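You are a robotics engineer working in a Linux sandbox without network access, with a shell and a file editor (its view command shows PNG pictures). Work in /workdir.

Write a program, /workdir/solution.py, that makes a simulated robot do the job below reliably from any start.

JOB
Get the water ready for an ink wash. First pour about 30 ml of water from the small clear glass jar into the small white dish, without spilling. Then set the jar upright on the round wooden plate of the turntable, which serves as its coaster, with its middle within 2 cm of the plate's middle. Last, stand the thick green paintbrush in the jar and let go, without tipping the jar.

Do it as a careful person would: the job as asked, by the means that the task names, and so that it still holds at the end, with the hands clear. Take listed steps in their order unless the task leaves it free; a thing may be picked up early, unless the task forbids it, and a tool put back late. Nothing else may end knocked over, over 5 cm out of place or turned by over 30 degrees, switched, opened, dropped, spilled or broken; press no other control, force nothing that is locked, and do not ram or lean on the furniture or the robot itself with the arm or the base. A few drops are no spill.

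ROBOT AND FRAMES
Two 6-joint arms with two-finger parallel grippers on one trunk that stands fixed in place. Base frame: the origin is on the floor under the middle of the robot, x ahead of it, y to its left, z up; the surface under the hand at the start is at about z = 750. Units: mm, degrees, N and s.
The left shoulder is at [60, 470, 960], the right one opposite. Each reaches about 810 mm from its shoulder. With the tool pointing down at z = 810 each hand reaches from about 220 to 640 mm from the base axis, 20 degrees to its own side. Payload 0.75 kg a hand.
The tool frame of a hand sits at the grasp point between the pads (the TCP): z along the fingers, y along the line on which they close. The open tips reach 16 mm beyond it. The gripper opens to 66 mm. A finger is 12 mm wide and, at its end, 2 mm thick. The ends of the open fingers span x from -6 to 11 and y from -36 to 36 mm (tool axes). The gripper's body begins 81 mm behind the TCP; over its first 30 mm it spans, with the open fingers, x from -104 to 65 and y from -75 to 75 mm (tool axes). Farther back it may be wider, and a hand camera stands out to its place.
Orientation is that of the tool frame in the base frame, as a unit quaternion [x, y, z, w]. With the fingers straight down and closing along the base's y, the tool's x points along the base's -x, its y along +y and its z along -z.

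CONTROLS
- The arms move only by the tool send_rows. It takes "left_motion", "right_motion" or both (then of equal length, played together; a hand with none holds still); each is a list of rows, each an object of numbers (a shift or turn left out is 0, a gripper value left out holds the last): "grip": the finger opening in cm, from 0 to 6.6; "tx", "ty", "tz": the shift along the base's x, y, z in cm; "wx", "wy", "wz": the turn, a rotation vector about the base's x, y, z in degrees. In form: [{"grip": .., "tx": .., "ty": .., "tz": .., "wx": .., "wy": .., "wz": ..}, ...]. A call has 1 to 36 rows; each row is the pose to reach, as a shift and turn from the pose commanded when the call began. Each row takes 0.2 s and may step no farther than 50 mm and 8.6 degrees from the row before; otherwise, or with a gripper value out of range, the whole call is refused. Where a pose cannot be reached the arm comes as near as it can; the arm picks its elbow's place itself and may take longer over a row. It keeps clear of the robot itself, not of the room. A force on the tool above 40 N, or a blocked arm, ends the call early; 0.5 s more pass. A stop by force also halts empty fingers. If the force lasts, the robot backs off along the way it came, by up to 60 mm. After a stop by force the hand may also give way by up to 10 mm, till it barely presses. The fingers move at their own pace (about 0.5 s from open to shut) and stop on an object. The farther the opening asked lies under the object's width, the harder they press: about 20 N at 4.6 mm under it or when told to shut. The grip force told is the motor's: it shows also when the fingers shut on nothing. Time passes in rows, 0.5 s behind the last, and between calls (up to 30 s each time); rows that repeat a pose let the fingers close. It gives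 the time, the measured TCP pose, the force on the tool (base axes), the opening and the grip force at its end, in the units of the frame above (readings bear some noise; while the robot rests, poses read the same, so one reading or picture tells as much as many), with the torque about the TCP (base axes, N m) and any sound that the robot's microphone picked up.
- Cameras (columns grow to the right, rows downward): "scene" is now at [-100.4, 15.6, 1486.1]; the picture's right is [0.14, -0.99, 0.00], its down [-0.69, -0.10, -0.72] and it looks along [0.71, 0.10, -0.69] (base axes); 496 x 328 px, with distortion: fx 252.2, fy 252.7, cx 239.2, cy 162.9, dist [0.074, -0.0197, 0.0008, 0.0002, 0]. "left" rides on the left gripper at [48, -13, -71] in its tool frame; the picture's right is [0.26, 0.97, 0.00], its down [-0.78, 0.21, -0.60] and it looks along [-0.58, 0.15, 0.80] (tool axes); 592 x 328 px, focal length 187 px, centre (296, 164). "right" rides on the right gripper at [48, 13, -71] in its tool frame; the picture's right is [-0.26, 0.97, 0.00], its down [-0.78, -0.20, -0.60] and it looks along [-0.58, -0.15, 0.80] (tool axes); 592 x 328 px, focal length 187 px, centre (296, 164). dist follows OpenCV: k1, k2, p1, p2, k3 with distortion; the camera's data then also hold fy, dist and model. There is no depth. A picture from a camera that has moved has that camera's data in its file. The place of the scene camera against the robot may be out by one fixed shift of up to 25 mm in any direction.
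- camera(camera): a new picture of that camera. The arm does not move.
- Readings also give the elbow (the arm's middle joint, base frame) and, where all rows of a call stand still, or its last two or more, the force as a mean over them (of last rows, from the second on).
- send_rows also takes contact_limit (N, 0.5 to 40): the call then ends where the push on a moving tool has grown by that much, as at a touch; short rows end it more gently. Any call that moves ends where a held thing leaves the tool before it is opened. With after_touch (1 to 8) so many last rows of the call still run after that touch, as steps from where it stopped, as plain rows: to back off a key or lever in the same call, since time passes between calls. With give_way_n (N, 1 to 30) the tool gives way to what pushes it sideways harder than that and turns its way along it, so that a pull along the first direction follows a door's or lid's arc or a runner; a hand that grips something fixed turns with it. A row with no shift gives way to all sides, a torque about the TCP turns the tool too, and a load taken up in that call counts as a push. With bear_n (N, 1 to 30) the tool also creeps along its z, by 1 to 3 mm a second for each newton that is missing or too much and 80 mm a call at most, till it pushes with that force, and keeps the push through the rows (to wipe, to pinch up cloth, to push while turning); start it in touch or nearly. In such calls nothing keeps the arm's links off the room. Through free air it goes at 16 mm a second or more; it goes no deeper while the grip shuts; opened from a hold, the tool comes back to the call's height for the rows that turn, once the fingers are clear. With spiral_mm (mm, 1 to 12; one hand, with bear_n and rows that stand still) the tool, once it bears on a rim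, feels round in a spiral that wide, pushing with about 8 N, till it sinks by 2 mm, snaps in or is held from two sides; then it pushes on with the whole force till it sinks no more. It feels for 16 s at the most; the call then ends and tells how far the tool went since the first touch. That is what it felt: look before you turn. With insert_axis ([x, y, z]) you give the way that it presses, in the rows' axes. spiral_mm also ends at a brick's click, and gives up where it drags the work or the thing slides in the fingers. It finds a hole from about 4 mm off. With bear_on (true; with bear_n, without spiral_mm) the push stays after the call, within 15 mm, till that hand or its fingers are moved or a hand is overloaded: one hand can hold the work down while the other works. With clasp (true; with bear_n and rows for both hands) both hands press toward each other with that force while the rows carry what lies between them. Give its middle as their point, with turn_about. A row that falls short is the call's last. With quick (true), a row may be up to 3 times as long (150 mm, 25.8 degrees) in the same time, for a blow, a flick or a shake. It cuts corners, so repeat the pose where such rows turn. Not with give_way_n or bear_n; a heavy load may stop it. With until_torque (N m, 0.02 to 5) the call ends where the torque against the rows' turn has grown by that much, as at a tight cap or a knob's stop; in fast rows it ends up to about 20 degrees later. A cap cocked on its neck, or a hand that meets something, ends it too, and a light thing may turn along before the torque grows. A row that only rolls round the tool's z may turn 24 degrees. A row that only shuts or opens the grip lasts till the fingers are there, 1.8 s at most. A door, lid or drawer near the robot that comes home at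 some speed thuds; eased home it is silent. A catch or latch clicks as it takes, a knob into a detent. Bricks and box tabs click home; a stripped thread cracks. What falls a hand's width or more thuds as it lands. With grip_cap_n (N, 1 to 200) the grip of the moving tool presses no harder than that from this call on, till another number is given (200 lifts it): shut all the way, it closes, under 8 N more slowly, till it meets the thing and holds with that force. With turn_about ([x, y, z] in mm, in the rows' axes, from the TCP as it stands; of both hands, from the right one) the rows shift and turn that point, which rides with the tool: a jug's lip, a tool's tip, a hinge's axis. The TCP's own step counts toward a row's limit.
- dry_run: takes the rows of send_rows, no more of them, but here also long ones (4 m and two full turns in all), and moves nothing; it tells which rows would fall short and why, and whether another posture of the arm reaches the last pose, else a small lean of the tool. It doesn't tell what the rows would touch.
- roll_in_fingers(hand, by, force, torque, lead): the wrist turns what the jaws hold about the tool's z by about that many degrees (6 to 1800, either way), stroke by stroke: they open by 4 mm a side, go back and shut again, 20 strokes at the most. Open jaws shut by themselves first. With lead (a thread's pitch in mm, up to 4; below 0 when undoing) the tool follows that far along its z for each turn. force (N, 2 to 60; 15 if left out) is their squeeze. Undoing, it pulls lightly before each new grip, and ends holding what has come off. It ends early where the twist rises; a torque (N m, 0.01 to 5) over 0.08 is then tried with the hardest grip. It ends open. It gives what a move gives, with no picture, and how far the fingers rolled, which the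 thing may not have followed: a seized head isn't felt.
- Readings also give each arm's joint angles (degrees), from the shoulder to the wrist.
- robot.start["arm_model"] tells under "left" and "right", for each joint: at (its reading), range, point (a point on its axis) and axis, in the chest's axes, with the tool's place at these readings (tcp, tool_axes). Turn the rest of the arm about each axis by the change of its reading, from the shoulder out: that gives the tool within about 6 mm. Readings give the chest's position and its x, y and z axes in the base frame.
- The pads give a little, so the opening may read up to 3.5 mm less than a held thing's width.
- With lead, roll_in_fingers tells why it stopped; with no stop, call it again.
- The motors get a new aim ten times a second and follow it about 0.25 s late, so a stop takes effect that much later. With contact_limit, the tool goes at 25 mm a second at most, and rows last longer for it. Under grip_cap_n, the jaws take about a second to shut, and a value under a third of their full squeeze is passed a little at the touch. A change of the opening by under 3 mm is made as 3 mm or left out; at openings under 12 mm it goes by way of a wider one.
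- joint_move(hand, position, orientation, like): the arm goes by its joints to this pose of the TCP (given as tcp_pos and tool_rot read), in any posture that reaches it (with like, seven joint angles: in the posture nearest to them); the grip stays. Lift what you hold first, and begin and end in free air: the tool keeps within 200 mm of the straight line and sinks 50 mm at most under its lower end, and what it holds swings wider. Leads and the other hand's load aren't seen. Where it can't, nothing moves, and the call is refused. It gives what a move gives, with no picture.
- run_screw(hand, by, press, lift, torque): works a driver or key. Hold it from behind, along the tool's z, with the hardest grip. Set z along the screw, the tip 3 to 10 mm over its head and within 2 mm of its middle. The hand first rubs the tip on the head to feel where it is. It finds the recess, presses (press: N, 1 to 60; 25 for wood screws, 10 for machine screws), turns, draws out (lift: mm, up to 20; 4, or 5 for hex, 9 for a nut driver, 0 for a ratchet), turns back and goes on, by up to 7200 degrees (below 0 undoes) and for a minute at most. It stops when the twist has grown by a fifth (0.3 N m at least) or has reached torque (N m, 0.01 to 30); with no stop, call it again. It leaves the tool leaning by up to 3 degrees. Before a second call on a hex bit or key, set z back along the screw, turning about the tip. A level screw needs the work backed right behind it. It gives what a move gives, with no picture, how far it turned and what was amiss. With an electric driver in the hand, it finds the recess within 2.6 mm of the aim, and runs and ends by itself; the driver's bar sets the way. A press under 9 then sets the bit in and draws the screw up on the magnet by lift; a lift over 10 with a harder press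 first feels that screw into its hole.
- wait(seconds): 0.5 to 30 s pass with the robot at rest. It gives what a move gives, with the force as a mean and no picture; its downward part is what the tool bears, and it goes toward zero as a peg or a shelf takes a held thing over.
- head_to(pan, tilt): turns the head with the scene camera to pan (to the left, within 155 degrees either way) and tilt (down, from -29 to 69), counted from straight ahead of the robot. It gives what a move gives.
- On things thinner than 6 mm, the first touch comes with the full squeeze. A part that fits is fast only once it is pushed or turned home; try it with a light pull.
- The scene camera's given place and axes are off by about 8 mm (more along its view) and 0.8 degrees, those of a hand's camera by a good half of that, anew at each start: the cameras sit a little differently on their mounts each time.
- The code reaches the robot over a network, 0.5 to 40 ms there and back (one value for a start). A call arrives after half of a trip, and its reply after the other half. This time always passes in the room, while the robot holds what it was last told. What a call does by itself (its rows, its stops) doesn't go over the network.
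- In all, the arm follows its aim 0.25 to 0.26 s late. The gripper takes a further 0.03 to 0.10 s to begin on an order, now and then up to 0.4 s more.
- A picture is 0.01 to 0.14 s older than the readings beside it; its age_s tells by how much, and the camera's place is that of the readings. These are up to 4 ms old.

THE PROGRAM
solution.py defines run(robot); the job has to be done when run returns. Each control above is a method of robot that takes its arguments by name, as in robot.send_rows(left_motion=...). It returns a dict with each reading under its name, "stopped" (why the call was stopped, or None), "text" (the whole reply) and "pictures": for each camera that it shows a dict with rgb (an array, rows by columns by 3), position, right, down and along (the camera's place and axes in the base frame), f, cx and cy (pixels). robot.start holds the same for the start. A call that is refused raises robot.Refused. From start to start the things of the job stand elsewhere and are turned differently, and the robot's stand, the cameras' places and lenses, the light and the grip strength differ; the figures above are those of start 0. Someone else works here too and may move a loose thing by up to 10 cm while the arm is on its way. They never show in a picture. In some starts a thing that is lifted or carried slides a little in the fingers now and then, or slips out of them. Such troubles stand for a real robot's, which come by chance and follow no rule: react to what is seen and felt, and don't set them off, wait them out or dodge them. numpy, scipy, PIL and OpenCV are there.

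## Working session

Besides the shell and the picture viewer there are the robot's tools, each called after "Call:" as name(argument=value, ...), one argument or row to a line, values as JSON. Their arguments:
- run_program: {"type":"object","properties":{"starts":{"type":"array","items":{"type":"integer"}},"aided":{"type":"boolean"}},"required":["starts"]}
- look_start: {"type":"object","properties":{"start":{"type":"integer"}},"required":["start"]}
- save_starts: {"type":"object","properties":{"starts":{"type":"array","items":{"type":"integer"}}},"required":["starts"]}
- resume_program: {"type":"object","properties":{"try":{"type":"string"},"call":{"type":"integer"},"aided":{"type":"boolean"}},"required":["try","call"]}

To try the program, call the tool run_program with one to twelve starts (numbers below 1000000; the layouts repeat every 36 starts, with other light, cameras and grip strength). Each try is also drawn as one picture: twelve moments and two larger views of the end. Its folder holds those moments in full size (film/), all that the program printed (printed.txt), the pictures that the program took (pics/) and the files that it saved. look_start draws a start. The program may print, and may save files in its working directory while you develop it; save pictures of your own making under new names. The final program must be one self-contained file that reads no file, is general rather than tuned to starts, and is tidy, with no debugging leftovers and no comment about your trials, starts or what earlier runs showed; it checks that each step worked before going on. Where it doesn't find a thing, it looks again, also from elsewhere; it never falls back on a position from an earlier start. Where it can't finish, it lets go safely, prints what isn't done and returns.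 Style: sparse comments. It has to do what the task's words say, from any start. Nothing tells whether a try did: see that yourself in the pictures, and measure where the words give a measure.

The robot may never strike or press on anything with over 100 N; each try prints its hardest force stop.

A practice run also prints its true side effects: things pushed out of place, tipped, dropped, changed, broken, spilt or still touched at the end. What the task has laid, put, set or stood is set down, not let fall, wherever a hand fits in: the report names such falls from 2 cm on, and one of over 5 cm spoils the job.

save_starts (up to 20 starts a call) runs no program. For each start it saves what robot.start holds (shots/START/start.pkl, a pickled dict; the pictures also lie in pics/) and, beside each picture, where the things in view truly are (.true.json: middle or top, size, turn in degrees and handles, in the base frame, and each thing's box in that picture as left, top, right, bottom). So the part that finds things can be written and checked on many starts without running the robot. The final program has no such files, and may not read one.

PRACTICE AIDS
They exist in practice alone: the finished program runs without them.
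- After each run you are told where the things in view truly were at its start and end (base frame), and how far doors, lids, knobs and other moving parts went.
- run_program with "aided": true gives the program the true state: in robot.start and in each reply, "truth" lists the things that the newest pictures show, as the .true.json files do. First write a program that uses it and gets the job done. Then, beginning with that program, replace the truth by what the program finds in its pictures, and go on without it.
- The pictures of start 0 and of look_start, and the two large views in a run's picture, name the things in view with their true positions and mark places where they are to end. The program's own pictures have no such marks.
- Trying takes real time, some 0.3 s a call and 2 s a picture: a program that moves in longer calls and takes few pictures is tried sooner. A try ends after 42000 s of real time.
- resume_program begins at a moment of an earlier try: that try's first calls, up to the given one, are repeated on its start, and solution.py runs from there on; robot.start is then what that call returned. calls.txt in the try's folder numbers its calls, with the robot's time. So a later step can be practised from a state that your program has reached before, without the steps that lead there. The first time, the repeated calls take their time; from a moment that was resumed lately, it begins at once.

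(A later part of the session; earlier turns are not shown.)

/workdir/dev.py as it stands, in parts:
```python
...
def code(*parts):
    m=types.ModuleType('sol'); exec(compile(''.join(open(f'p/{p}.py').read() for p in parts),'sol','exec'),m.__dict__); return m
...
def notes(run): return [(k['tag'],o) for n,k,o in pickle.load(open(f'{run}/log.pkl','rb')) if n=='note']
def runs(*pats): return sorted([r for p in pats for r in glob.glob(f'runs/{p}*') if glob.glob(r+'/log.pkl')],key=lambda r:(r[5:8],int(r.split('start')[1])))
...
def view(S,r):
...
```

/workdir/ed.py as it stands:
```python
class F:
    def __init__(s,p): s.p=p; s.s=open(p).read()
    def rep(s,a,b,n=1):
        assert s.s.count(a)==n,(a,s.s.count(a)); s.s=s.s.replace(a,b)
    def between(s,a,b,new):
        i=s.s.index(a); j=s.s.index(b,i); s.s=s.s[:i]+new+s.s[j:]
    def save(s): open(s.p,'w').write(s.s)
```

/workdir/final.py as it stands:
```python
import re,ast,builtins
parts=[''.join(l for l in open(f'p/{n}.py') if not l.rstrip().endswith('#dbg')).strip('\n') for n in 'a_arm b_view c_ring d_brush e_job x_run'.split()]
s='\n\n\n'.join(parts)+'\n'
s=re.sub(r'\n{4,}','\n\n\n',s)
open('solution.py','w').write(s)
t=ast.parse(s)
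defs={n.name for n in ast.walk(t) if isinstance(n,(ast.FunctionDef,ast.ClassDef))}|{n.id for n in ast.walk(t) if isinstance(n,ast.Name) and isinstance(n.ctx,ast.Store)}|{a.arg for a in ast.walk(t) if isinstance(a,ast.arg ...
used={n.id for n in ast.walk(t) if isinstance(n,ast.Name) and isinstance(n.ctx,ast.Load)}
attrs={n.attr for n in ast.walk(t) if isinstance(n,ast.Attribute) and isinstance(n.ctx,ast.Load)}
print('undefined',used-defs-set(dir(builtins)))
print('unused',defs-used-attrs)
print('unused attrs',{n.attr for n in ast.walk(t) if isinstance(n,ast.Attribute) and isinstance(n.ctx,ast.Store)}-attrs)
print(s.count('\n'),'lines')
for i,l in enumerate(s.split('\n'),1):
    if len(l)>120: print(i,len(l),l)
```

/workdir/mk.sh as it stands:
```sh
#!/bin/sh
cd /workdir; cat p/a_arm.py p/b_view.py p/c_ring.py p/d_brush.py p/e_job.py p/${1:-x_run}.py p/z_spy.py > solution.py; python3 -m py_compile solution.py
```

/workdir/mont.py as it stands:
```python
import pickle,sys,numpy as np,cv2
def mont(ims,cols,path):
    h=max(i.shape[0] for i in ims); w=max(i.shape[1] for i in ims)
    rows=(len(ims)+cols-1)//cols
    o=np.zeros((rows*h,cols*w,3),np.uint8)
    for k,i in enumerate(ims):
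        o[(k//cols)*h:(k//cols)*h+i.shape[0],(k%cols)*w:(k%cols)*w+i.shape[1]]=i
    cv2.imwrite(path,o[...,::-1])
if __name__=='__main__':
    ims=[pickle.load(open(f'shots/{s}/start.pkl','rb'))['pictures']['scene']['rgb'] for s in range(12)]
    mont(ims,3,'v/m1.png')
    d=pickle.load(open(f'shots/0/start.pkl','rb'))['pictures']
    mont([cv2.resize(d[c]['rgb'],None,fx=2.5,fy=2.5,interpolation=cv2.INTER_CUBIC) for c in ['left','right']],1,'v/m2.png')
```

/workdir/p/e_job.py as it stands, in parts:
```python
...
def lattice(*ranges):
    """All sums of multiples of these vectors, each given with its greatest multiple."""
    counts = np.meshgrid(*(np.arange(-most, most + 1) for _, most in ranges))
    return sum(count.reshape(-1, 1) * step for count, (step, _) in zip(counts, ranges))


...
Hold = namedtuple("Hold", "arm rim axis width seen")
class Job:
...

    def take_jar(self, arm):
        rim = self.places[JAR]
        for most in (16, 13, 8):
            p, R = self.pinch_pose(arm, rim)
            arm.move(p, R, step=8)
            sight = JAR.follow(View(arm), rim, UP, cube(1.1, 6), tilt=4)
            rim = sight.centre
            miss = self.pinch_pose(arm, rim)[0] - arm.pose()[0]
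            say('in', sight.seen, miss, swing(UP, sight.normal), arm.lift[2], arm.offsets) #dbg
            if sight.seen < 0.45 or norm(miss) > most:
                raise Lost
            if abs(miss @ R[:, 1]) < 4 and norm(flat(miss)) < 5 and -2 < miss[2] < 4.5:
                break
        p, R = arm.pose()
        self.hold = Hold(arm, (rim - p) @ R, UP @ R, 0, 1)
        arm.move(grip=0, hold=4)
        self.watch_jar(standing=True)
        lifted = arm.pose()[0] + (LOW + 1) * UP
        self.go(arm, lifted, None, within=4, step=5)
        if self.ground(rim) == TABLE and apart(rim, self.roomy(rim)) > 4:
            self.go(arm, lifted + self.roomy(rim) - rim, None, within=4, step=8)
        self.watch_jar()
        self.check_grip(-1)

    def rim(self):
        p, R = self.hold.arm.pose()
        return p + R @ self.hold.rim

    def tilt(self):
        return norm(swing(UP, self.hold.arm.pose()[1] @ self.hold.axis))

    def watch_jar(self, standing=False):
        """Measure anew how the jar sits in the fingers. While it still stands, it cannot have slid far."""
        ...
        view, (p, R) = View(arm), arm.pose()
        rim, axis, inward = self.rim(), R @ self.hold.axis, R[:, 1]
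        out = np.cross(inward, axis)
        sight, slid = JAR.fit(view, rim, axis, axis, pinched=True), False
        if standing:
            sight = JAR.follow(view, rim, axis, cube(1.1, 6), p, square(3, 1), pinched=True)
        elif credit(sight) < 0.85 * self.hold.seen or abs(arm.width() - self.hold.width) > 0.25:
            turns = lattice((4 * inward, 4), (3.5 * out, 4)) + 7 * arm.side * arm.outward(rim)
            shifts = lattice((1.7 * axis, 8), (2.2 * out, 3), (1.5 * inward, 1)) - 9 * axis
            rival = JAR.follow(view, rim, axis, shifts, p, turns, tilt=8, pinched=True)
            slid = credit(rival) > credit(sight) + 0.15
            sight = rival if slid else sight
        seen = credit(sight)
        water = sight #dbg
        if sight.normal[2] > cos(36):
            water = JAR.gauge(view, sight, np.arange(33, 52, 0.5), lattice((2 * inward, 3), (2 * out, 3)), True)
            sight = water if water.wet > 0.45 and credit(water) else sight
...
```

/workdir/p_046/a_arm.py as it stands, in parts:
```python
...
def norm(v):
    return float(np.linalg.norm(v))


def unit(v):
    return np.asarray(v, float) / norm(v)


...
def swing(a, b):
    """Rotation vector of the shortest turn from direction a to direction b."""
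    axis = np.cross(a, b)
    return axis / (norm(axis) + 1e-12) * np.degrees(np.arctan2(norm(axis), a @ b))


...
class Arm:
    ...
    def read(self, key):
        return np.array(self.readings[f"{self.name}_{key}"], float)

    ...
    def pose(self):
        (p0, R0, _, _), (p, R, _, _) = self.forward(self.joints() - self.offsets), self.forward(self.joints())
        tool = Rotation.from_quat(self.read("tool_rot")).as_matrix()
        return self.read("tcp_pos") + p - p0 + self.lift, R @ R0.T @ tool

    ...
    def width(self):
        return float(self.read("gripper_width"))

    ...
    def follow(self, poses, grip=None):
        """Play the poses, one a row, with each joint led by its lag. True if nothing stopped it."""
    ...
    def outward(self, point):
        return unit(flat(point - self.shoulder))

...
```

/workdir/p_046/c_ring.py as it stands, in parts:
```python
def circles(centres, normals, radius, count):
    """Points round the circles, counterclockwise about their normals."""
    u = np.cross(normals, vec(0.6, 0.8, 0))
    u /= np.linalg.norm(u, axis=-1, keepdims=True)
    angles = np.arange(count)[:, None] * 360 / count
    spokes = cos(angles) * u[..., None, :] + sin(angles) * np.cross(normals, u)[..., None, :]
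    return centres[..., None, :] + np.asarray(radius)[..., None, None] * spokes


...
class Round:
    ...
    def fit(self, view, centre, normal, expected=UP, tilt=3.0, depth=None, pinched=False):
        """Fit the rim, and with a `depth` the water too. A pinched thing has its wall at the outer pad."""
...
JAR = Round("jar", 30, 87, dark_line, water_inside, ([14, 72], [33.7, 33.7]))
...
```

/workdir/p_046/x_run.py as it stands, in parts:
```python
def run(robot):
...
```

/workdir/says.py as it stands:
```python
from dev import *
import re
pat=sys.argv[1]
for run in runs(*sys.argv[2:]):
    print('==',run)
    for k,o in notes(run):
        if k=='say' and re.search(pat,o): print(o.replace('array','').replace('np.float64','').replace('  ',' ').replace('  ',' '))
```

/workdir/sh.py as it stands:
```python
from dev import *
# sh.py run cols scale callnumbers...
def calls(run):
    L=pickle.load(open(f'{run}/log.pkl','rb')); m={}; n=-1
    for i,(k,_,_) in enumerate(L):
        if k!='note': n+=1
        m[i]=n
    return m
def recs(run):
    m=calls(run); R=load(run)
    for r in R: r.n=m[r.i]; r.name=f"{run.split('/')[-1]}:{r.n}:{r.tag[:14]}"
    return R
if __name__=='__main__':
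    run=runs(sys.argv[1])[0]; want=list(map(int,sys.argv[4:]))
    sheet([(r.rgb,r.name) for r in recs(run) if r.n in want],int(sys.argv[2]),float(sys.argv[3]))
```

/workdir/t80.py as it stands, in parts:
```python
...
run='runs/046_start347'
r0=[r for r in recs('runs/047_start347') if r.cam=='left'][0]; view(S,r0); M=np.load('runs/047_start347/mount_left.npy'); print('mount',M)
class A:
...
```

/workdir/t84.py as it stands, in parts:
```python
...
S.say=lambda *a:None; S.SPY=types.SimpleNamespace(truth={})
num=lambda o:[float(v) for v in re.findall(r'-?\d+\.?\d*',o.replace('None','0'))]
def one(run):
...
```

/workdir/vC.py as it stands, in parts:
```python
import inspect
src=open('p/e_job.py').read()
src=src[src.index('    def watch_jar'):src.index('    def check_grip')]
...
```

```bash
cd /workdir && cat dev.py | head -70; ls runs/*/log.pkl | cut -d/ -f2 | cut -d_ -f1 | uniq -c | tail -22
```

```text
import pickle,glob,sys,types,importlib,numpy as np,cv2
from mont import mont
np.set_printoptions(precision=1,suppress=True,linewidth=220)
def code(*parts):
    m=types.ModuleType('sol'); exec(compile(''.join(open(f'p/{p}.py').read() for p in parts),'sol','exec'),m.__dict__); return m
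class Rec: pass
def load(run):
    L=pickle.load(open(f'{run}/log.pkl','rb')); st={}; T={}; out=[]
    start=L[0][2]
    for i,(n,k,o) in enumerate(L):
        if n=='note': continue
        st={**st,**o}
        t=o.get('truth')
        if t:
            if isinstance(t,dict): t=t.get('things',t)
            T={**T,**{x['name']:x for x in t if not(x['name']=='ink brush' and x['size'][0]<12)}}
        if n=='camera':
            r=Rec(); r.i=i; r.tag=k['tag']; r.cam=k['camera']; r.pic=o['pictures'][r.cam]; r.rgb=r.pic['rgb']; r.st=st; r.T=T; r.run=run; r.bias=k.get('bias'); r.start=start; r.name=f"{run.split('/')[-1]}:{i}:{r.tag}"; out.append(r)
    return out
def notes(run): return [(k['tag'],o) for n,k,o in pickle.load(open(f'{run}/log.pkl','rb')) if n=='note']
def runs(*pats): return sorted([r for p in pats for r in glob.glob(f'runs/{p}*') if glob.glob(r+'/log.pkl')],key=lambda r:(r[5:8],int(r.split('start')[1])))
def sheet(items,cols,sc=1,box=None,path='v/a.png'):
    ims=[]
    for im,label in items:
        if box: im=im[box[1]:box[3],box[0]:box[2]]
        im=cv2.resize(np.ascontiguousarray(im).astype(np.uint8),None,fx=sc,fy=sc,interpolation=cv2.INTER_CUBIC if sc>1 else cv2.INTER_AREA)
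        cv2.putText(im,label,(3,12),0,.4,(0,255,255),1); ims.append(im)
    mont(ims,cols,path)
def arm_of(S,r):
    rob=types.SimpleNamespace(start=r.start if 'arm_model' in r.start else pickle.load(open('shots/0/start.pkl','rb')))
    a=S.Arm(rob,r.cam,dict(r.st)); a.picture=lambda:r.rgb
    return a
_M={}
def view(S,r):
    key=(r.run,r.cam)
    if key not in _M:
        import os
        f=f'{r.run}/mount_{r.cam}.npy'
        if not os.path.exists(f):
            rs=[x for x in load(r.run) if x.cam==r.cam and x.st[r.cam+'_gripper_width']>27][:7]
            np.save(f,np.median([S.View(arm_of(S,x)).arm.mounts[0] for x in rs],0))
        _M[key]=np.load(f)
    a=arm_of(S,r); a.mounts=[_M[key]]*7
    if r.bias is not None and r.bias[0].shape==(6,): a.offsets,a.lift=r.bias
    return S.View(a)
     10 021
      1 022
      8 023
      6 024
      6 025
     12 026
     12 028
     12 029
      8 031
      8 032
     10 033
      8 034
      1 035
      4 037
      6 038
     12 039
     12 040
     12 041
      4 042
      6 043
     12 044
      4 047
```

```bash
cd /workdir && cat > t85.py <<'E'
from sh import *
import re,types
from multiprocessing import Pool
def build(d,subs=()):
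    s=''.join(open(f'{d}/{p}.py').read() for p in ('a_arm','b_view','c_ring','d_brush','e_job'))
    for a,b in subs:
        assert a in s,a
        s=s.replace(a,b)
    m=types.ModuleType('sol'); exec(compile(s,'sol','exec'),m.__dict__)
    m.say=lambda *a:None; m.SPY=types.SimpleNamespace(truth={}); return m
V=eval(open('variants.txt').read())
SS=[build(*v) for v in V]
num=lambda o:[float(v) for v in re.findall(r'-?\d+\.?\d*',o.replace('None','0'))]
def one(run):
    held={int(num(o)[0]):num(o) for k,o in notes(run) if k=='say' and '] held' in o and 'None, None' not in o}
    R=recs(run); res={}
    for S in SS:
        J=S.Job.__new__(S.Job); J.hold=None; last=''
        for r in R:
            if r.n in held:
                h=held[r.n]; arm=view(S,r).arm
                if last.startswith('take_jar') or J.hold is None: J.hold=S.Hold(arm,np.array(h[2:5]),S.unit(h[5:8]),h[9],h[1])
                else:
                    J.hold=J.hold._replace(arm=arm); lost=0
                    try: J.watch_jar()
                    except S.Lost: lost=1
                    res.setdefault((run[5:].replace('_start',':'),r.n,h[15]),[]).append((lost,J.tilt()-h[15],J.hold.rim[2],J.hold.seen))
            last=r.tag
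    return list(res.items())
with Pool(2) as P: O=sum(P.map(one,runs(*sys.argv[1:]),1),[])
A=np.array([o[1] for o in O]); print(len(O))
for i in range(len(SS)): print(i,'lost',A[:,i,0].sum(),'err %.3f'%np.abs(A[:,i,1]).mean(),'>4:',(np.abs(A[:,i,1])>4).sum(),'seen %.3f'%A[:,i,3].mean())
for k,o in O:
    o=np.array(o)
    if o[:,0].any() or np.ptp(o[:,1])>3 or np.ptp(o[:,2])>4: print(k,' | '.join('L%d e%.0f z%.0f s%.2f'%tuple(x) for x in o))
E
cat > variants.txt <<'E'
[('p_046',),('p',),('p',[('for _, c, n in guesses[:3]','for _, c, n in guesses[:6]')])]
E
time python3 t85.py 038 039 040 041 042 043 044 047
```

```text
Still running in the background as job /tmp/bash_jobs.1000/d40cdd52c46c (pid 17915).
```

```bash
cat /tmp/bash_jobs.1000/d40cdd52c46c/stdout /tmp/bash_jobs.1000/d40cdd52c46c/stderr
```

```text
884
0 lost 0.0 err 0.726 >4: 8 seen 0.541
1 lost 0.0 err 0.699 >4: 6 seen 0.538
2 lost 0.0 err 0.701 >4: 6 seen 0.538
('038:303', 29, 0.0) L0 e2 z-8 s0.36 | L0 e7 z-4 s0.28 | L0 e7 z-4 s0.28
('038:303', 126, 2.0) L0 e11 z-2 s0.45 | L0 e-0 z-9 s0.35 | L0 e-0 z-9 s0.35
('038:303', 128, 1.0) L0 e8 z-2 s0.43 | L0 e2 z-11 s0.45 | L0 e2 z-11 s0.45
('038:303', 131, 1.0) L0 e5 z-3 s0.40 | L0 e-0 z-10 s0.45 | L0 e-0 z-10 s0.45
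('040:10', 84, 4.0) L0 e-0 z2 s0.45 | L0 e5 z-1 s0.45 | L0 e5 z-1 s0.45
('040:303', 28, 1.0) L0 e0 z-7 s0.50 | L0 e6 z-16 s0.43 | L0 e1 z-7 s0.47
('040:307', 34, 13.0) L0 e-1 z4 s0.69 | L0 e1 z-6 s0.47 | L0 e-7 z-6 s0.50
('041:32', 36, 27.0) L0 e-4 z-16 s0.43 | L0 e0 z-8 s0.38 | L0 e0 z-8 s0.38
('041:77', 38, 45.0) L0 e2 z-6 s0.45 | L0 e1 z-11 s0.45 | L0 e1 z-11 s0.45
('041:307', 43, 2.0) L0 e3 z-8 s0.61 | L0 e2 z-12 s0.47 | L0 e2 z-12 s0.47
('041:307', 45, 7.0) L0 e-5 z-9 s0.56 | L0 e1 z-13 s0.49 | L0 e1 z-13 s0.49
('041:307', 97, 7.0) L0 e1 z-13 s0.63 | L0 e-2 z-8 s0.61 | L0 e-2 z-8 s0.61
('047:343', 36, 38.0) L0 e6 z-10 s0.89 | L0 e-0 z-11 s0.87 | L0 e-0 z-11 s0.87
('047:347', 77, 34.0) L0 e-4 z-11 s0.45 | L0 e2 z-10 s0.42 | L0 e2 z-10 s0.42

real	11m13.773s
user	18m44.985s
sys	0m14.790s
```

```bash
cd /workdir && cat > t86.py <<'E'
from sh import *
import re,types,time
S=code('a_arm','b_view','c_ring','d_brush','e_job')
S.say=lambda *a:None; S.SPY=types.SimpleNamespace(truth={})
num=lambda o:[float(v) for v in re.findall(r'-?\d+\.?\d*',o.replace('None','0'))]
for run,n in [('040_start307',34),('040_start303',28),('038_start303',29),('038_start303',126),('040_start10',84),('041_start307',43),('041_start307',45),('041_start307',97),('041_start32',36),('041_start77',38),('047_start343',36),('047_start347',77)]:
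    run='runs/'+run
    held={int(num(o)[0]):num(o) for k,o in notes(run) if k=='say' and '] held' in o and 'None, None' not in o}
    h=held[max(k for k in held if k<n)]; r=[r for r in recs(run) if r.n==n][0]
    v=view(S,r); arm=v.arm; p,R=arm.pose()
    rim=p+R@np.array(h[2:5]); axis=R@S.unit(h[5:8]); inward=R[:,1]; out=np.cross(inward,axis)
    f=lambda s:'z%.0f t%.0f s%.2f'%((s.centre-p)@R[:,2],S.norm(S.swing(S.UP,s.normal)),s.seen)
    o=[f(S.JAR.fit(v,rim,axis,axis,pinched=True))]
    turns=S.lattice((4*inward,4),(3.5*out,4))+7*arm.side*arm.outward(rim)
    for off in (8,8.5,9,9.5):
        sh=S.lattice((1.7*axis,8),(2.2*out,3),(1.5*inward,1))-off*axis
        s=S.JAR.follow(v,rim,axis,sh,p,turns,tilt=8,pinched=True); o.append(f(s))
    print(run[5:],n,'T',held[n][15],'prev z%.0f s%.2f w%.1f>%.1f'%(h[4],h[1],h[9],arm.width()),' | '.join(o))
E
python3 t86.py
```

```text
040_start307 34 T 13.0 prev z-11 s0.50 w5.2>4.8 z-12 t2 s0.16 | z3 t12 s0.69 | z3 t12 s0.66 | z-6 t6 s0.49 | z3 t12 s0.66
040_start303 28 T 1.0 prev z-12 s0.38 w6.1>6.1 z-10 t12 s0.23 | z-5 t4 s0.50 | z-7 t7 s0.36 | z-16 t4 s0.43 | z-16 t1 s0.42
038_start303 29 T 0.0 prev z-6 s0.42 w5.3>5.3 z-4 t3 s0.28 | z-8 t4 s0.36 | z-6 t11 s0.45 | z-13 t13 s0.40 | z3 t16 s0.33
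038_start303 126 T 2.0 prev z-9 s0.47 w4.6>4.6 z-9 t1 s0.52 | z-9 t2 s0.54 | z-9 t1 s0.49 | z-9 t2 s0.45 | z-3 t7 s0.47
040_start10 84 T 4.0 prev z-7 s0.35 w5.0>4.0 z-10 t5 s0.05 | z-1 t9 s0.45 | z-1 t9 s0.45 | z-1 t9 s0.45 | z-1 t9 s0.45
041_start307 43 T 2.0 prev z-10 s0.56 w5.2>5.2 z-9 t3 s0.57 | z-9 t3 s0.54 | z-8 t5 s0.64 | z-8 t4 s0.61 | z-9 t3 s0.59
041_start307 45 T 7.0 prev z-8 s0.61 w5.2>5.2 z-9 t3 s0.56 | z-9 t2 s0.61 | z-9 t3 s0.57 | z-9 t2 s0.59 | z-8 t2 s0.56
041_start307 97 T 7.0 prev z-11 s0.52 w4.5>4.0 z-10 t2 s0.14 | z-9 t3 s0.66 | z-10 t4 s0.59 | z-9 t3 s0.61 | z-9 t3 s0.64
041_start32 36 T 27.0 prev z-8 s0.54 w5.5>5.5 z-10 t26 s0.38 | z-16 t23 s0.43 | z-9 t27 s0.42 | z-10 t26 s0.40 | z-10 t26 s0.42
041_start77 38 T 45.0 prev z-11 s0.42 w5.4>5.4 z-15 t44 s0.45 | z-15 t44 s0.45 | z-15 t44 s0.45 | z-15 t44 s0.45 | z-15 t44 s0.45
047_start343 36 T 38.0 prev z-11 s0.61 w5.0>11.0 z-28 t32 s0.33 | z-11 t38 s0.87 | z-11 t38 s0.87 | z-11 t38 s0.87 | z-11 t38 s0.87
047_start347 77 T 34.0 prev z-10 s0.42 w4.3>4.3 z-10 t36 s0.50 | z-14 t27 s0.40 | z-12 t30 s0.43 | z-11 t30 s0.40 | z-11 t29 s0.43
```

```bash
cd /workdir && sed -e 's/for off in (8,8.5,9,9.5)/for off in (8.5,8.75,9,9.25)/' -e 's/S.lattice((1.7\*axis,8),(2.2\*out,3),(1.5\*inward,1))/S.lattice((1*axis,13),(1.6*out,4),(1*inward,2))/' t86.py > t87.py && time python3 t87.py
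```

```text
040_start307 34 T 13.0 prev z-11 s0.50 w5.2>4.8 z-12 t2 s0.16 | z3 t12 s0.68 | z3 t12 s0.69 | z3 t12 s0.69 | z3 t12 s0.66
040_start303 28 T 1.0 prev z-12 s0.38 w6.1>6.1 z-10 t12 s0.23 | z-7 t2 s0.43 | z-5 t5 s0.45 | z-7 t1 s0.49 | z-8 t1 s0.47
038_start303 29 T 0.0 prev z-6 s0.42 w5.3>5.3 z-4 t3 s0.28 | z-4 t12 s0.49 | z-8 t3 s0.42 | z-8 t1 s0.40 | z-14 t12 s0.38
038_start303 126 T 2.0 prev z-9 s0.47 w4.6>4.6 z-9 t1 s0.52 | z-2 t13 s0.50 | z-9 t2 s0.54 | z-9 t1 s0.50 | z-10 t3 s0.45
040_start10 84 T 4.0 prev z-7 s0.35 w5.0>4.0 z-10 t5 s0.05 | z-1 t9 s0.45 | z-1 t9 s0.45 | z-1 t9 s0.45 | z-1 t9 s0.45
041_start307 43 T 2.0 prev z-10 s0.56 w5.2>5.2 z-9 t3 s0.57 | z-8 t3 s0.57 | z-9 t3 s0.59 | z-7 t5 s0.59 | z-9 t2 s0.56
041_start307 45 T 7.0 prev z-8 s0.61 w5.2>5.2 z-9 t3 s0.56 | z-9 t2 s0.57 | z-8 t2 s0.56 | z-9 t2 s0.61 | z-9 t3 s0.57
041_start307 97 T 7.0 prev z-11 s0.52 w4.5>4.0 z-10 t2 s0.14 | z-9 t3 s0.61 | z-9 t3 s0.61 | z-9 t3 s0.66 | z-9 t3 s0.66
041_start32 36 T 27.0 prev z-8 s0.54 w5.5>5.5 z-10 t26 s0.38 | z-8 t30 s0.43 | z-8 t30 s0.43 | z-8 t30 s0.42 | z-8 t30 s0.47
041_start77 38 T 45.0 prev z-11 s0.42 w5.4>5.4 z-15 t44 s0.45 | z-15 t44 s0.45 | z-15 t44 s0.45 | z-16 t44 s0.45 | z-15 t44 s0.45
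047_start343 36 T 38.0 prev z-11 s0.61 w5.0>11.0 z-28 t32 s0.33 | z-11 t38 s0.87 | z-11 t38 s0.87 | z-11 t38 s0.87 | z-11 t38 s0.87
047_start347 77 T 34.0 prev z-10 s0.42 w4.3>4.3 z-10 t36 s0.50 | z-12 t29 s0.47 | z-13 t28 s0.45 | z-8 t38 s0.54 | z-8 t36 s0.45
real	0m40.701s
user	0m33.734s
sys	0m1.195s
```

```bash
cd /workdir && PYTHONPATH=. python3 - <<'E'
from ed import F
f=F('p/e_job.py')
f.rep("lattice((1.7 * axis, 8), (2.2 * out, 3), (1.5 * inward, 1)) - 9 * axis","lattice((axis, 13), (1.6 * out, 4), (inward, 2)) - 9 * axis")
f.save()
E
echo "[('p_046',),('p',)]" > variants.txt; time python3 t85.py 038 039 040 041 042 043 044 047
```

```text
Still running in the background as job /tmp/bash_jobs.1000/c7b48015e719 (pid 17997).
```

```bash
cd /workdir; J=/tmp/bash_jobs.1000/c7b48015e719; for i in $(seq 100); do [ -f $J/rc ] && break; sleep 5; done; cat $J/rc $J/stdout $J/stderr; grep -n "shifts = lattice" p/e_job.py
```

```text
0
884
0 lost 0.0 err 0.726 >4: 8 seen 0.541
1 lost 0.0 err 0.695 >4: 6 seen 0.539
('038:303', 29, 0.0) L0 e2 z-8 s0.36 | L0 e7 z-4 s0.28
('038:303', 126, 2.0) L0 e11 z-2 s0.45 | L0 e-2 z-10 s0.50
('038:303', 128, 1.0) L0 e8 z-2 s0.43 | L0 e1 z-10 s0.54
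('038:303', 131, 1.0) L0 e5 z-3 s0.40 | L0 e-0 z-10 s0.49
('040:10', 84, 4.0) L0 e-0 z2 s0.45 | L0 e5 z-1 s0.45
('040:303', 32, 3.0) L0 e-0 z-6 s0.42 | L0 e0 z1 s0.50
('041:32', 36, 27.0) L0 e-4 z-16 s0.43 | L0 e0 z-8 s0.38
('041:77', 38, 45.0) L0 e2 z-6 s0.45 | L0 e1 z-11 s0.45
('041:307', 43, 2.0) L0 e3 z-8 s0.61 | L0 e2 z-12 s0.47
('041:307', 45, 7.0) L0 e-5 z-9 s0.56 | L0 e1 z-13 s0.49
('047:343', 36, 38.0) L0 e6 z-10 s0.89 | L0 e-0 z-11 s0.87
('047:347', 77, 34.0) L0 e-4 z-11 s0.45 | L0 e2 z-10 s0.42

real	10m42.576s
user	12m51.571s
sys	0m25.264s
246:            shifts = lattice((axis, 13), (1.6 * out, 4), (inward, 2)) - 9 * axis
```

```bash
cd /workdir && python3 final.py && ./mk.sh && rm -rf p_048 && cp -r p p_048 && echo built
```

```text
undefined set()
unused {None, 'run', '__init__', '_'}
unused attrs set()
1232 lines
built
```

Call:
run_program(
  starts=[347,343,87,81,303,307,331,23],
  aided=true,
)

```text
start 347: the program ran to its end; ended at 322 s after 217 calls; force stops 0; side effects: none; picture: runs/048_start347/film.png
truly, at the start (base frame, mm): water jar middle [496.0, 102.0, 794.0], turned -28.0 degrees; mixing dish middle [550.0, 289.0, 765.0], turned -49.0 degrees; turntable top [520.0, -100.0, 795.0], turned -90.0 degrees; ink brush middle [520.0, -250.0, 756.0], turned -90.0 degrees; turntable plate middle [520.0, -100.0, 788.0], turned to -0.0 degrees (shut 0.0, open 360.0)
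truly, at the end (base frame, mm): water jar middle [519.0, -97.0, 839.0], turned -82.0 degrees; mixing dish middle [550.0, 289.0, 765.0], turned -49.0 degrees; turntable top [520.0, -100.0, 795.0], turned -96.0 degrees; ink brush middle [528.0, -81.0, 880.0], turned -35.0 degrees
truly, parts that move: turntable plate turns from 0 (shut) to 360 (open) degrees: -0 at the start, -6.5 to 0.3 on the way, -6.4 at the end
recover 32 ['pour', 'dip', 'carry', 'check_grip']
   STOP 37 stopped in row 1 (left hand): the held thing left the tool; the commanded pose is now the measured one
recover 37 ['put_aside', 'set_down', 'hover', 'go']
The dish holds about 26 ml.

start 343: the program ran to its end; ended at 219 s after 150 calls; force stops 0; side effects: none; picture: runs/048_start343/film.png
truly, at the start (base frame, mm): water jar middle [582.0, 249.0, 794.0], turned 117.0 degrees; mixing dish middle [545.0, 396.0, 765.0], turned 152.0 degrees; turntable top [520.0, -50.0, 795.0], turned -90.0 degrees; ink brush middle [520.0, -200.0, 756.0], turned -90.0 degrees; turntable plate middle [520.0, -50.0, 788.0], turned to -0.0 degrees (shut 0.0, open 360.0)
truly, at the end (base frame, mm): water jar middle [521.0, -47.0, 839.0], turned 85.0 degrees; mixing dish middle [545.0, 397.0, 765.0], turned 152.0 degrees; turntable top [520.0, -50.0, 795.0], turned -93.0 degrees; ink brush middle [524.0, -29.0, 880.0], turned -86.0 degrees
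truly, parts that move: turntable plate turns from 0 (shut) to 360 (open) degrees: -0 at the start, -3.1 to 0.1 on the way, -3.1 at the end
The dish holds about 27 ml.

start 87: the program ran to its end; ended at 344 s after 226 calls; force stops 0; side effects: none; picture: runs/048_start87/film.png
truly, at the start (base frame, mm): water jar middle [402.0, 96.0, 794.0], turned -1.0 degrees; mixing dish middle [547.0, 302.0, 765.0], turned -78.0 degrees; turntable top [470.0, -150.0, 795.0], turned -90.0 degrees; ink brush middle [470.0, -300.0, 756.0], turned -90.0 degrees; turntable plate middle [470.0, -150.0, 788.0], turned to -0.0 degrees (shut 0.0, open 360.0)
truly, at the end (base frame, mm): water jar middle [471.0, -149.0, 839.0], turned -11.0 degrees; mixing dish middle [547.0, 302.0, 765.0], turned -78.0 degrees; turntable top [470.0, -150.0, 795.0], turned -87.0 degrees; ink brush middle [479.0, -132.0, 880.0], turned -52.0 degrees; turntable plate middle [470.0, -150.0, 788.0], turned to 2.9 degrees (shut 0.0, open 360.0)
truly, parts that move: turntable plate turns from 0 (shut) to 360 (open) degrees: -0 at the start, -0 to 2.9 on the way, 2.9 at the end
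recover 29 ['pour', 'dip', 'carry', 'check_grip']
recover 86 ['pour', 'put_on_plate', 'carry']
The dish holds about 31 ml.
recover 128 ['place_jar', 'take_jar', 'check_grip']

start 81: the program ran to its end; ended at 163 s after 107 calls; force stops 0; side effects: none; picture: runs/048_start81/film.png
truly, at the start (base frame, mm): water jar middle [479.0, 96.0, 794.0], turned -18.0 degrees; mixing dish middle [536.0, 228.0, 765.0], turned 152.0 degrees; turntable top [470.0, -50.0, 795.0], turned -90.0 degrees; ink brush middle [470.0, -200.0, 756.0], turned -90.0 degrees; turntable plate middle [470.0, -50.0, 788.0], turned to -0.0 degrees (shut 0.0, open 360.0)
truly, at the end (base frame, mm): water jar middle [462.0, -47.0, 839.0], turned -26.0 degrees; mixing dish middle [536.0, 228.0, 765.0], turned 151.0 degrees; turntable top [470.0, -50.0, 795.0], turned -89.0 degrees; ink brush middle [466.0, -29.0, 880.0], turned -35.0 degrees
truly, parts that move: turntable plate turns from 0 (shut) to 360 (open) degrees: -0 at the start, -0 to 0.7 on the way, 0.7 at the end
The dish holds about 30 ml.

start 303: the program ran to its end; ended at 234 s after 154 calls; force stops 0; side effects: none; picture: runs/048_start303/film.png
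truly, at the start (base frame, mm): water jar middle [402.0, 96.0, 794.0], turned -1.0 degrees; mixing dish middle [547.0, 302.0, 765.0], turned -78.0 degrees; turntable top [470.0, -150.0, 795.0], turned -90.0 degrees; ink brush middle [470.0, -300.0, 756.0], turned -90.0 degrees; turntable plate middle [470.0, -150.0, 788.0], turned to -0.0 degrees (shut 0.0, open 360.0)
truly, at the end (base frame, mm): water jar middle [471.0, -149.0, 839.0], turned -17.0 degrees; mixing dish middle [547.0, 302.0, 765.0], turned -78.0 degrees; turntable top [470.0, -150.0, 795.0], turned -44.0 degrees; ink brush middle [478.0, -132.0, 880.0], turned -81.0 degrees; turntable plate middle [470.0, -150.0, 788.0], turned to 46.2 degrees (shut 0.0, open 360.0)
truly, parts that move: turntable plate turns from 0 (shut) to 360 (open) degrees: -0 at the start, -0 to 46.2 on the way, 46.2 at the end
recover 54 ['pour', 'put_on_plate', 'carry']
The dish holds about 28 ml.

start 307: the program ran to its end; ended at 251 s after 176 calls; force stops 0; side effects: none; picture: runs/048_start307/film.png
truly, at the start (base frame, mm): water jar middle [582.0, 249.0, 794.0], turned 117.0 degrees; mixing dish middle [545.0, 396.0, 765.0], turned 152.0 degrees; turntable top [520.0, -50.0, 795.0], turned -90.0 degrees; ink brush middle [520.0, -200.0, 756.0], turned -90.0 degrees; turntable plate middle [520.0, -50.0, 788.0], turned to -0.0 degrees (shut 0.0, open 360.0)
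truly, at the end (base frame, mm): water jar middle [519.0, -49.0, 839.0], turned 86.0 degrees; mixing dish middle [545.0, 396.0, 765.0], turned 152.0 degrees; turntable top [520.0, -50.0, 795.0], turned -88.0 degrees; ink brush middle [524.0, -31.0, 880.0], turned -94.0 degrees
truly, parts that move: turntable plate turns from 0 (shut) to 360 (open) degrees: -0 at the start, -2.8 to 2.3 on the way, 2.3 at the end
The dish holds about 31 ml.
   STOP 122 stopped in row 4 (right hand): the held thing left the tool; the commanded pose is now the measured one
recover 122 ['place_brush', 'take_brush', 'go']

start 331: the program ran to its end; ended at 294 s after 208 calls; force stops 0; side effects: none; picture: runs/048_start331/film.png
truly, at the start (base frame, mm): water jar middle [518.0, 61.0, 794.0], turned 0.0 degrees; mixing dish middle [576.0, 248.0, 765.0], turned -97.0 degrees; turntable top [520.0, -100.0, 795.0], turned -90.0 degrees; ink brush middle [520.0, -250.0, 756.0], turned -90.0 degrees; turntable plate middle [520.0, -100.0, 788.0], turned to -0.0 degrees (shut 0.0, open 360.0)
truly, at the end (base frame, mm): water jar middle [517.0, -91.0, 839.0], turned -12.0 degrees; mixing dish middle [576.0, 249.0, 765.0], turned -97.0 degrees; ink brush middle [522.0, -74.0, 880.0], turned -119.0 degrees
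truly, parts that move: turntable plate turns from 0 (shut) to 360 (open) degrees: -0 at the start, -8.4 to 0.1 on the way, -8.4 at the end
recover 38 ['pour', 'dip', 'check_grip']
The dish holds about 31 ml.
   STOP 161 stopped in row 4 (right hand): the held thing left the tool; the commanded pose is now the measured one
recover 161 ['place_brush', 'take_brush', 'go']

start 23: the program ran to its end; ended at 217 s after 146 calls; force stops 0; side effects: none; picture: runs/048_start23/film.png
truly, at the start (base frame, mm): water jar middle [496.0, 102.0, 794.0], turned -28.0 degrees; mixing dish middle [550.0, 289.0, 765.0], turned -49.0 degrees; turntable top [520.0, -100.0, 795.0], turned -90.0 degrees; ink brush middle [520.0, -250.0, 756.0], turned -90.0 degrees; turntable plate middle [520.0, -100.0, 788.0], turned to -0.0 degrees (shut 0.0, open 360.0)
truly, at the end (base frame, mm): water jar middle [523.0, -96.0, 839.0], turned -44.0 degrees; mixing dish middle [550.0, 289.0, 765.0], turned -49.0 degrees; turntable top [520.0, -100.0, 795.0], turned -88.0 degrees; ink brush middle [529.0, -79.0, 880.0], turned -83.0 degrees
truly, parts that move: turntable plate turns from 0 (shut) to 360 (open) degrees: -0 at the start, -0 to 2.8 on the way, 2.2 at the end
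The dish holds about 29 ml.
```

```bash
cd /workdir && cat t40.py; python3 says.py '.' 048_start303 | sed -n '1,200p' | cut -c1-210 | awk 'NR>18' | head -90
```

```text
from sh import *
for run in runs(*sys.argv[1:]):
    L=pickle.load(open(run+'/log.pkl','rb')); n=-1; last=None; out=[]
    for k,a,o in L:
        if k=='note': continue
        n+=1
        t=o.get('truth') or []; t=t.get('things',t) if isinstance(t,dict) else t
        for x in t:
            if x['name']=='turntable':
                v=x.get('turn',x.get('yaw'))
                if last is None: keys=x
                if last is not None and v!=last: out.append(f"{n}:{a['tag'][:9]}:{v+90:.0f}")
                last=v
    print(run[5:],' '.join(out))
print(keys)
[41] held 0.57 [ -5.4 26.2 -12.1] axis [-22.3 -16.2 -50.2] tilt 44.03 w 4.90 wet 0 None true [[523.0, 234.0, 817.0], 43]
[41] tilt 44.03 43 jar-dish error [ 2.9 -1.5 -2.8] [ 9.5 -3.2 0. ]
[42] ready 47.54 47 brim 53.55 peak 63.69 depth 38.31 amount 30
[44] held 0.59 [ -4.3 24.7 -14.3] axis [-21.9 -19.2 -49.4] tilt 31.89 w 4.90 wet 0.60 40.13 true [[520.0, 233.0, 817.0], 34]
[46] held 0.57 [ -4.6 26.1 -13.1] axis [-20.2 -16.3 -51.1] tilt 3.63 w 4.90 wet 0.50 49.16 true [[513.0, 205.0, 802.0], 2]
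[46] dish 0.52 [-3.7 -2.1 2.2]
[46] EARLY 0.61 0.65 13.39 23.39
[47] leg [494.5 150.7 835.2] 11.00 [ 0.5 -0.6 0.2]
[48] held 0.59 [ -5.1 26.2 -13.6] axis [-21.6 -16.7 -50.4] tilt 1.80 w 4.90 wet 0.56 47.29 true [[497.0, 147.0, 805.0], 2]
[49] leg [479.9 89.4 824.9] 11.00 [ 0.4 1.2 -2.1]
[50] held 0.57 [ -4.3 25.6 -12.3] axis [-20.7 -16.9 -50.7] tilt 0.70 w 4.60 wet 0.58 47.05 true [[482.0, 86.0, 802.0], 1]
[51] leg [465.2 28.2 814.6] 11.00 [ 0.1 1.5 -2. ]
[52] held 0.49 [ -3.8 26. -11.8] axis [-20.5 -14.9 -51.4] tilt 1.98 w 4.60 wet 0.50 45.06 true [[467.0, 26.0, 804.0], 1]
[53] leg [442.6 8. 804.3] 11.00 [ 0.1 -1.3 0.4]
[54] held 0.50 [ -3.6 26. -13.3] axis [-19.8 -17.1 -51. ] tilt 2.21 w 4.60 wet 0.62 47.37 true [[445.0, 5.0, 807.0], 2]
[54] RECOVER [' File "solution.py", line 848, in carry', ' raise Lost'] ['attempt', 'work', 'pour', 'put_on_plate', 'carry']
[59] down [ 0.1 0.6 -0.3] 5.57
[59] put [[443.0, 5.0, 794.0], 0]
[66] GAUGE 1.00 12.13 28.20
[82] water 45.09 0.74 [-0.5 0.3 0. ]
[84] water 45.18 0.73 [-0.5 0.4 0. ]
[86] water 45.96 0.74 [0. 0.3 0. ]
[88] in 0.76 [0.6 0.8 0.7] [ 0.2 -0.2 0. ] -0.10 [ 0. 0.2 0.4 -2.3 -0.7 -2.1]
[90] held 0.49 [ -4.9 -27.1 -6.8] axis [-23.9 15.3 -49.8] tilt 0.96 w 4.20 wet 0.56 45.67 true [[441.0, 7.0, 795.0], 1]
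[94] held 0.43 [ -5.2 -27.1 -6.6] axis [-23.6 15.4 -49.9] tilt 1.27 w 4.20 wet 0.55 45.55 true [[439.0, 13.0, 809.0], 2]
[98] leg [ 471.5 -156.5 794. ] 61.00 [1.1 2.7 6.3]
[99] held 0.80 [ 3. -27.9 8.9] axis [-15.4 1.2 -55.2] tilt 17.77 w 3.40 wet 0.62 45.94 true [[466.0, -130.0, 846.0], 17]
[99] plate 0.47 [ 2.2 -1.6 -0.4] [ -0. -12.9 35.7] short 0.00
[105] down [-3.4 -0.2 2.6] 4.91
[105] put [[470.0, -150.0, 841.0], 3]
[113] offset [5.7 4. 0. ] [ 1. 0. 51.]
[115] brush (([ 467.8, -305.7, 757. ]), ([57.2, -3.9, 0. ])) [470.0, -300.0, 756.0]
[117] brush (([ 468.6, -302.8, 757. ]), ([57.2, -4. , 0. ])) [470.0, -300.0, 756.0]
[119] brush (([ 468.4, -304.4, 757. ]), ([57.2, -3.4, 0. ])) [470.0, -300.0, 756.0]
[124] aside -1.87 [57.2 -3.6 0. ] [-0.6 1.7 0.3]
[132] down [ 5.8 2.1 -5.5] 4.20
[134] width 9.50
[138] mouth [(([-5.4, 6.2, -1.8]), (0.84))]
[138] line [ 1. 3.6 26.8] [-2.7 1.6 -0.1]
[140] mouth [(([-1.9, 7.2, -3.9]), (0.98)), (([-1.9, 7.2, -3.9]), (0.98))]
[140] line [-0.3 3.8 26.8] [-0.3 1.9 -0.3]
[140] hang [-0.3 4.7 27.8] [ 4.2 11.3 56. ] miss [ 1.4 -1.7 -13.2] [[478.0, -126.0, 1006.0], 11, [911.0, 1101.0]] [471.0, -150.0, 839.0] [ 475.2 -154.7 881. ]
[144] low [[468.0, -148.0, 899.0], 12, [804.0, 994.0]]
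[150] mouth [(([-4.9, 5.4, -2.1]), (0.79))]
[150] end True [[478.0, -132.0, 880.0], 32, [794.0, 966.0]]
[153] offset [2.8 4.2 0. ] [ 1. 1. 51.]
```

```bash
cd /workdir && cat p/a_arm.py
```

```text
"""Pour water from the jar into the dish, set the jar on the turntable, stand the brush in it.

Lengths are in mm, angles in degrees, volumes in ml.
"""
from collections import namedtuple
from itertools import product

import cv2
import numpy as np
from scipy.optimize import least_squares
from scipy.spatial.transform import Rotation

UP = np.array([0.0, 0.0, 1.0])
TABLE = 750.0


class Failed(Exception):
    pass


def vec(*values):
    return np.array(values, float)


def norm(v):
    return float(np.linalg.norm(v))


def unit(v):
    return np.asarray(v, float) / norm(v)


def flat(v):
    return vec(v[0], v[1], 0)


def sin(angle):
    return np.sin(np.radians(angle))


def cos(angle):
    return np.cos(np.radians(angle))


def turn(rotvec):
    return Rotation.from_rotvec(np.radians(rotvec)).as_matrix()


def rotvec(matrix):
    return np.degrees(Rotation.from_matrix(matrix).as_rotvec())


def swing(a, b):
    """Rotation vector of the shortest turn from direction a to direction b."""
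    axis = np.cross(a, b)
    return axis / (norm(axis) + 1e-12) * np.degrees(np.arctan2(norm(axis), a @ b))


def axes(z, x):
    z = unit(z)
    x = unit(x - z * (x @ z))
    return np.stack([x, np.cross(z, x), z], 1)


def leaning(out, lean):
    """Tool axes for fingers that point down and, by `lean`, toward `out`."""
    return axes(out * sin(lean) - UP * cos(lean), -out)


class Arm:
    JOINTS = [0, 1, 3, 4, 5, 6]
    # How far friction holds each joint behind its command.
    LAG = vec(0.15, 1.25, 0.6, 0.25, 0.25, 0.25)

    def __init__(self, robot, name, readings):
        self.robot, self.name, self.readings = robot, name, readings
        self.side = 1 if name == "left" else -1
        model, chest = robot.start["arm_model"][name], vec(*robot.start["chest position"])
        self.zero, self.limits, points, spins = (
            np.array(model[key], float)[self.JOINTS] for key in ("at", "range", "point", "axis"))
        self.points = points + chest
        self.spins = spins / np.linalg.norm(spins, axis=1)[:, None]
        self.tool = model["tcp"] + chest, turn(rotvec(np.transpose(model["tool_axes"])))
        self.shoulder = chest + vec(60, 470 * self.side, 0)
        self.heading = np.zeros(6)
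        self.mounts = []
        # What the camera has shown of the readings' errors: in each joint, and in height besides.
        self.offsets, self.doubt, self.lift = np.zeros(6), np.diag(vec(0, 1, 1, 3, 2, 2) ** 2), np.zeros(3)

    def read(self, key):
        return np.array(self.readings[f"{self.name}_{key}"], float)

    def joints(self):
        return self.read("joint angles")[self.JOINTS] + self.offsets

    def pose(self):
        (p0, R0, _, _), (p, R, _, _) = self.forward(self.joints() - self.offsets), self.forward(self.joints())
        tool = Rotation.from_quat(self.read("tool_rot")).as_matrix()
        return self.read("tcp_pos") + p - p0 + self.lift, R @ R0.T @ tool

    def level(self, sight, top):
        """Learn from this sight of a level circle at height `top`. Gives its centre."""
        before, (_, _, points, spins) = self.pose(), self.forward(self.joints())
        effect = np.c_[spins[:, :2], np.radians(np.cross(spins, sight.centre - points)[:, 2])].T
        miss = np.r_[swing(sight.normal, UP)[:2], top - (sight.centre - self.lift)[2]]
        gain = self.doubt @ effect.T @ np.linalg.inv(effect @ self.doubt @ effect.T + np.diag(vec(0.7, 0.7, 4) ** 2))
        self.offsets = self.offsets + gain @ miss
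        self.doubt = self.doubt - gain @ effect @ self.doubt + np.diag(vec(0, 0.05, 0.05, 0.1, 0.1, 0.1) ** 2)
        p, R = self.pose()
        centre = p + R @ before[1].T @ (sight.centre - before[0])
        self.lift = self.lift + UP * (top - centre[2])
        return vec(*centre[:2], top)

    def width(self):
        return float(self.read("gripper_width"))

    def forward(self, joints):
        R, t, points, spins = np.eye(3), np.zeros(3), [], []
        for point, spin, step in zip(self.points, self.spins, turn(self.spins * (joints - self.zero)[:, None])):
            points.append(R @ point + t)
            spins.append(R @ spin)
            R, t = R @ step, t + R @ (point - step @ point)
        return R @ self.tool[0] + t, R @ self.tool[1], np.array(points), np.array(spins)

    def inverse(self, p, R, joints=None):
        joints, p = self.joints() if joints is None else joints, p - self.lift
        for _ in range(80):
            at, S, points, spins = self.forward(joints)
            miss = np.r_[p - at, 200 * np.radians(rotvec(R @ S.T))]
            if norm(miss) < 0.05:
                break
            J = np.r_[np.cross(spins, at - points).T, 200 * spins.T]
            step = np.degrees(J.T @ np.linalg.solve(J @ J.T + 25 * np.eye(6), miss))
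            joints = np.clip(joints + step * min(1, 15 / np.abs(step).max()), *self.limits.T)
        return joints

    def reaches(self, p, R, stretch=568):
        return norm(p - 200 * R[:, 2] - self.shoulder) < stretch

    def downward(self):
        """Straight down or, at full stretch, the way that the shoulder alone swings the hand."""
        p, R = self.pose()
        _, _, points, spins = self.forward(self.joints())
        way = np.cross(spins[1], p - self.lift - 200 * R[:, 2] - points[1])
        return -UP if self.reaches(p, R) else -way / way[2]

    def follow(self, poses, grip=None):
        """Play the poses, one a row, with each joint led by its lag. True if nothing stopped it."""
        joints = rest = self.inverse(*self.pose())
        p0, R0 = self.forward(joints - self.offsets + self.heading * self.LAG)[:2]
        rows = [np.zeros(6)]
        for p, R in poses:
            joints = self.inverse(p, R, joints)
            moves = np.abs(joints - rest) > 0.08
            self.heading = np.where(moves, np.sign(joints - rest), self.heading)
            rest = np.where(moves, joints, rest)
            p, R = self.forward(joints - self.offsets + self.heading * self.LAG)[:2]
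            row = np.r_[p - p0, rotvec(R @ R0.T)]
            size = max(norm(row[:3] - rows[-1][:3]) / 48, norm(rotvec(turn(row[3:]) @ turn(-rows[-1][3:]))) / 8.3)
            rows += list(np.linspace(rows[-1], row, int(size) + 2)[1:])
        motion = [dict(zip(("tx", "ty", "tz", "wx", "wy", "wz"), map(float, row / vec(10, 10, 10, 1, 1, 1))))
                  for row in rows[1:]]
        if grip is not None:
            motion[0]["grip"] = grip / 10
        reply = self.robot.send_rows(**{f"{self.name}_motion": motion})
        self.readings.update(reply)
        if reply["stopped"]:
            self.heading = np.zeros(6)
        return not reply["stopped"]

    def move(self, p=None, R=None, grip=None, step=35, spin=6, hold=0):
        """Go along a straight line, by `step` mm and `spin` degrees a row, and stay for `hold` rows."""
        p0, R0 = self.pose()
        p, R = p0 if p is None else p, R0 if R is None else R
        twist = rotvec(R @ R0.T)
        count = int(max(norm(p - p0) / step, norm(twist) / spin)) + 1
        parts = np.r_[np.arange(1, count + 1) / count, np.ones(hold)]
        poses = [(p0 + part * (p - p0), turn(part * twist) @ R0) for part in parts]
        return all(self.follow(poses[i:i + 24], grip) for i in range(0, len(poses), 24))

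    def settle(self, p, R, within=2.0, **options):
        """Move, and make up for what the soft joints have missed. At full stretch that would only make them hunt."""
        for _ in range(3):
            if not self.move(p, R, **options):
                return False
            if norm(self.pose()[0] - p) < within or not self.reaches(*self.pose()):
                break
        return True

    def outward(self, point):
        return unit(flat(point - self.shoulder))

    def viewpoint(self, point, distance, lean=15, yaw=0):
        """A pose that shows the point in the part of the picture which the fingers leave free."""
        for lean in range(lean, 76, 5):
            R = turn(yaw * UP) @ leaning(self.outward(point), lean)
            p = point - R @ (vec(48, -13 * self.side, -71) + distance * unit([-0.22, 0.05 * self.side, 1]))
            if self.reaches(p, R):
                break
        return p, R

    def picture(self):
        return self.robot.camera(camera=self.name)["pictures"][self.name]["rgb"]
```

```bash
cd /workdir && python3 t40.py 048 | cut -c1-400; sed -n '90,110p' runs/048_start303/calls.txt | cut -c1-220; rm -f v/a.png; python3 sh.py 048_start303 3 0.9 54 90 94 99
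```

```text
048_start23 55:touch_dow:1 91:touch_dow:3 92:touch_dow:2
048_start81 47:touch_dow:1
048_start87 172:touch_dow:2 174:release<s:3
048_start303 100:go<hover:41 104:touch_dow:42 105:touch_dow:46
048_start307 57:release<s:-2 100:see_brush:2
048_start331 99:release<s:-1 100:release<s:-2 121:take_jar<:-3 132:touch_dow:-5 133:touch_dow:-8
048_start343 59:release<s:-1 80:take_jar<:-2 82:go<take_j:-1 92:touch_dow:-3
048_start347 163:touch_dow:-4 164:touch_dow:-6
{'name': 'turntable', 'top': [520.0, -100.0, 795.0], 'size': [156.0, 156.0], 'yaw': -90.0}
90 144.7 s camera
91 146.7 s send_rows
92 147.6 s send_rows
93 148.3 s send_rows
94 148.3 s camera
95 149.9 s send_rows
96 152.0 s send_rows
97 152.8 s send_rows
98 153.5 s send_rows
99 153.5 s camera
100 157.2 s send_rows
101 158.1 s send_rows
102 158.8 s send_rows
103 159.9 s send_rows
104 161.0 s send_rows
105 162.2 s send_rows
106 163.5 s send_rows
107 165.6 s send_rows
108 167.1 s send_rows
109 167.2 s camera
110 170.9 s send_rows
```

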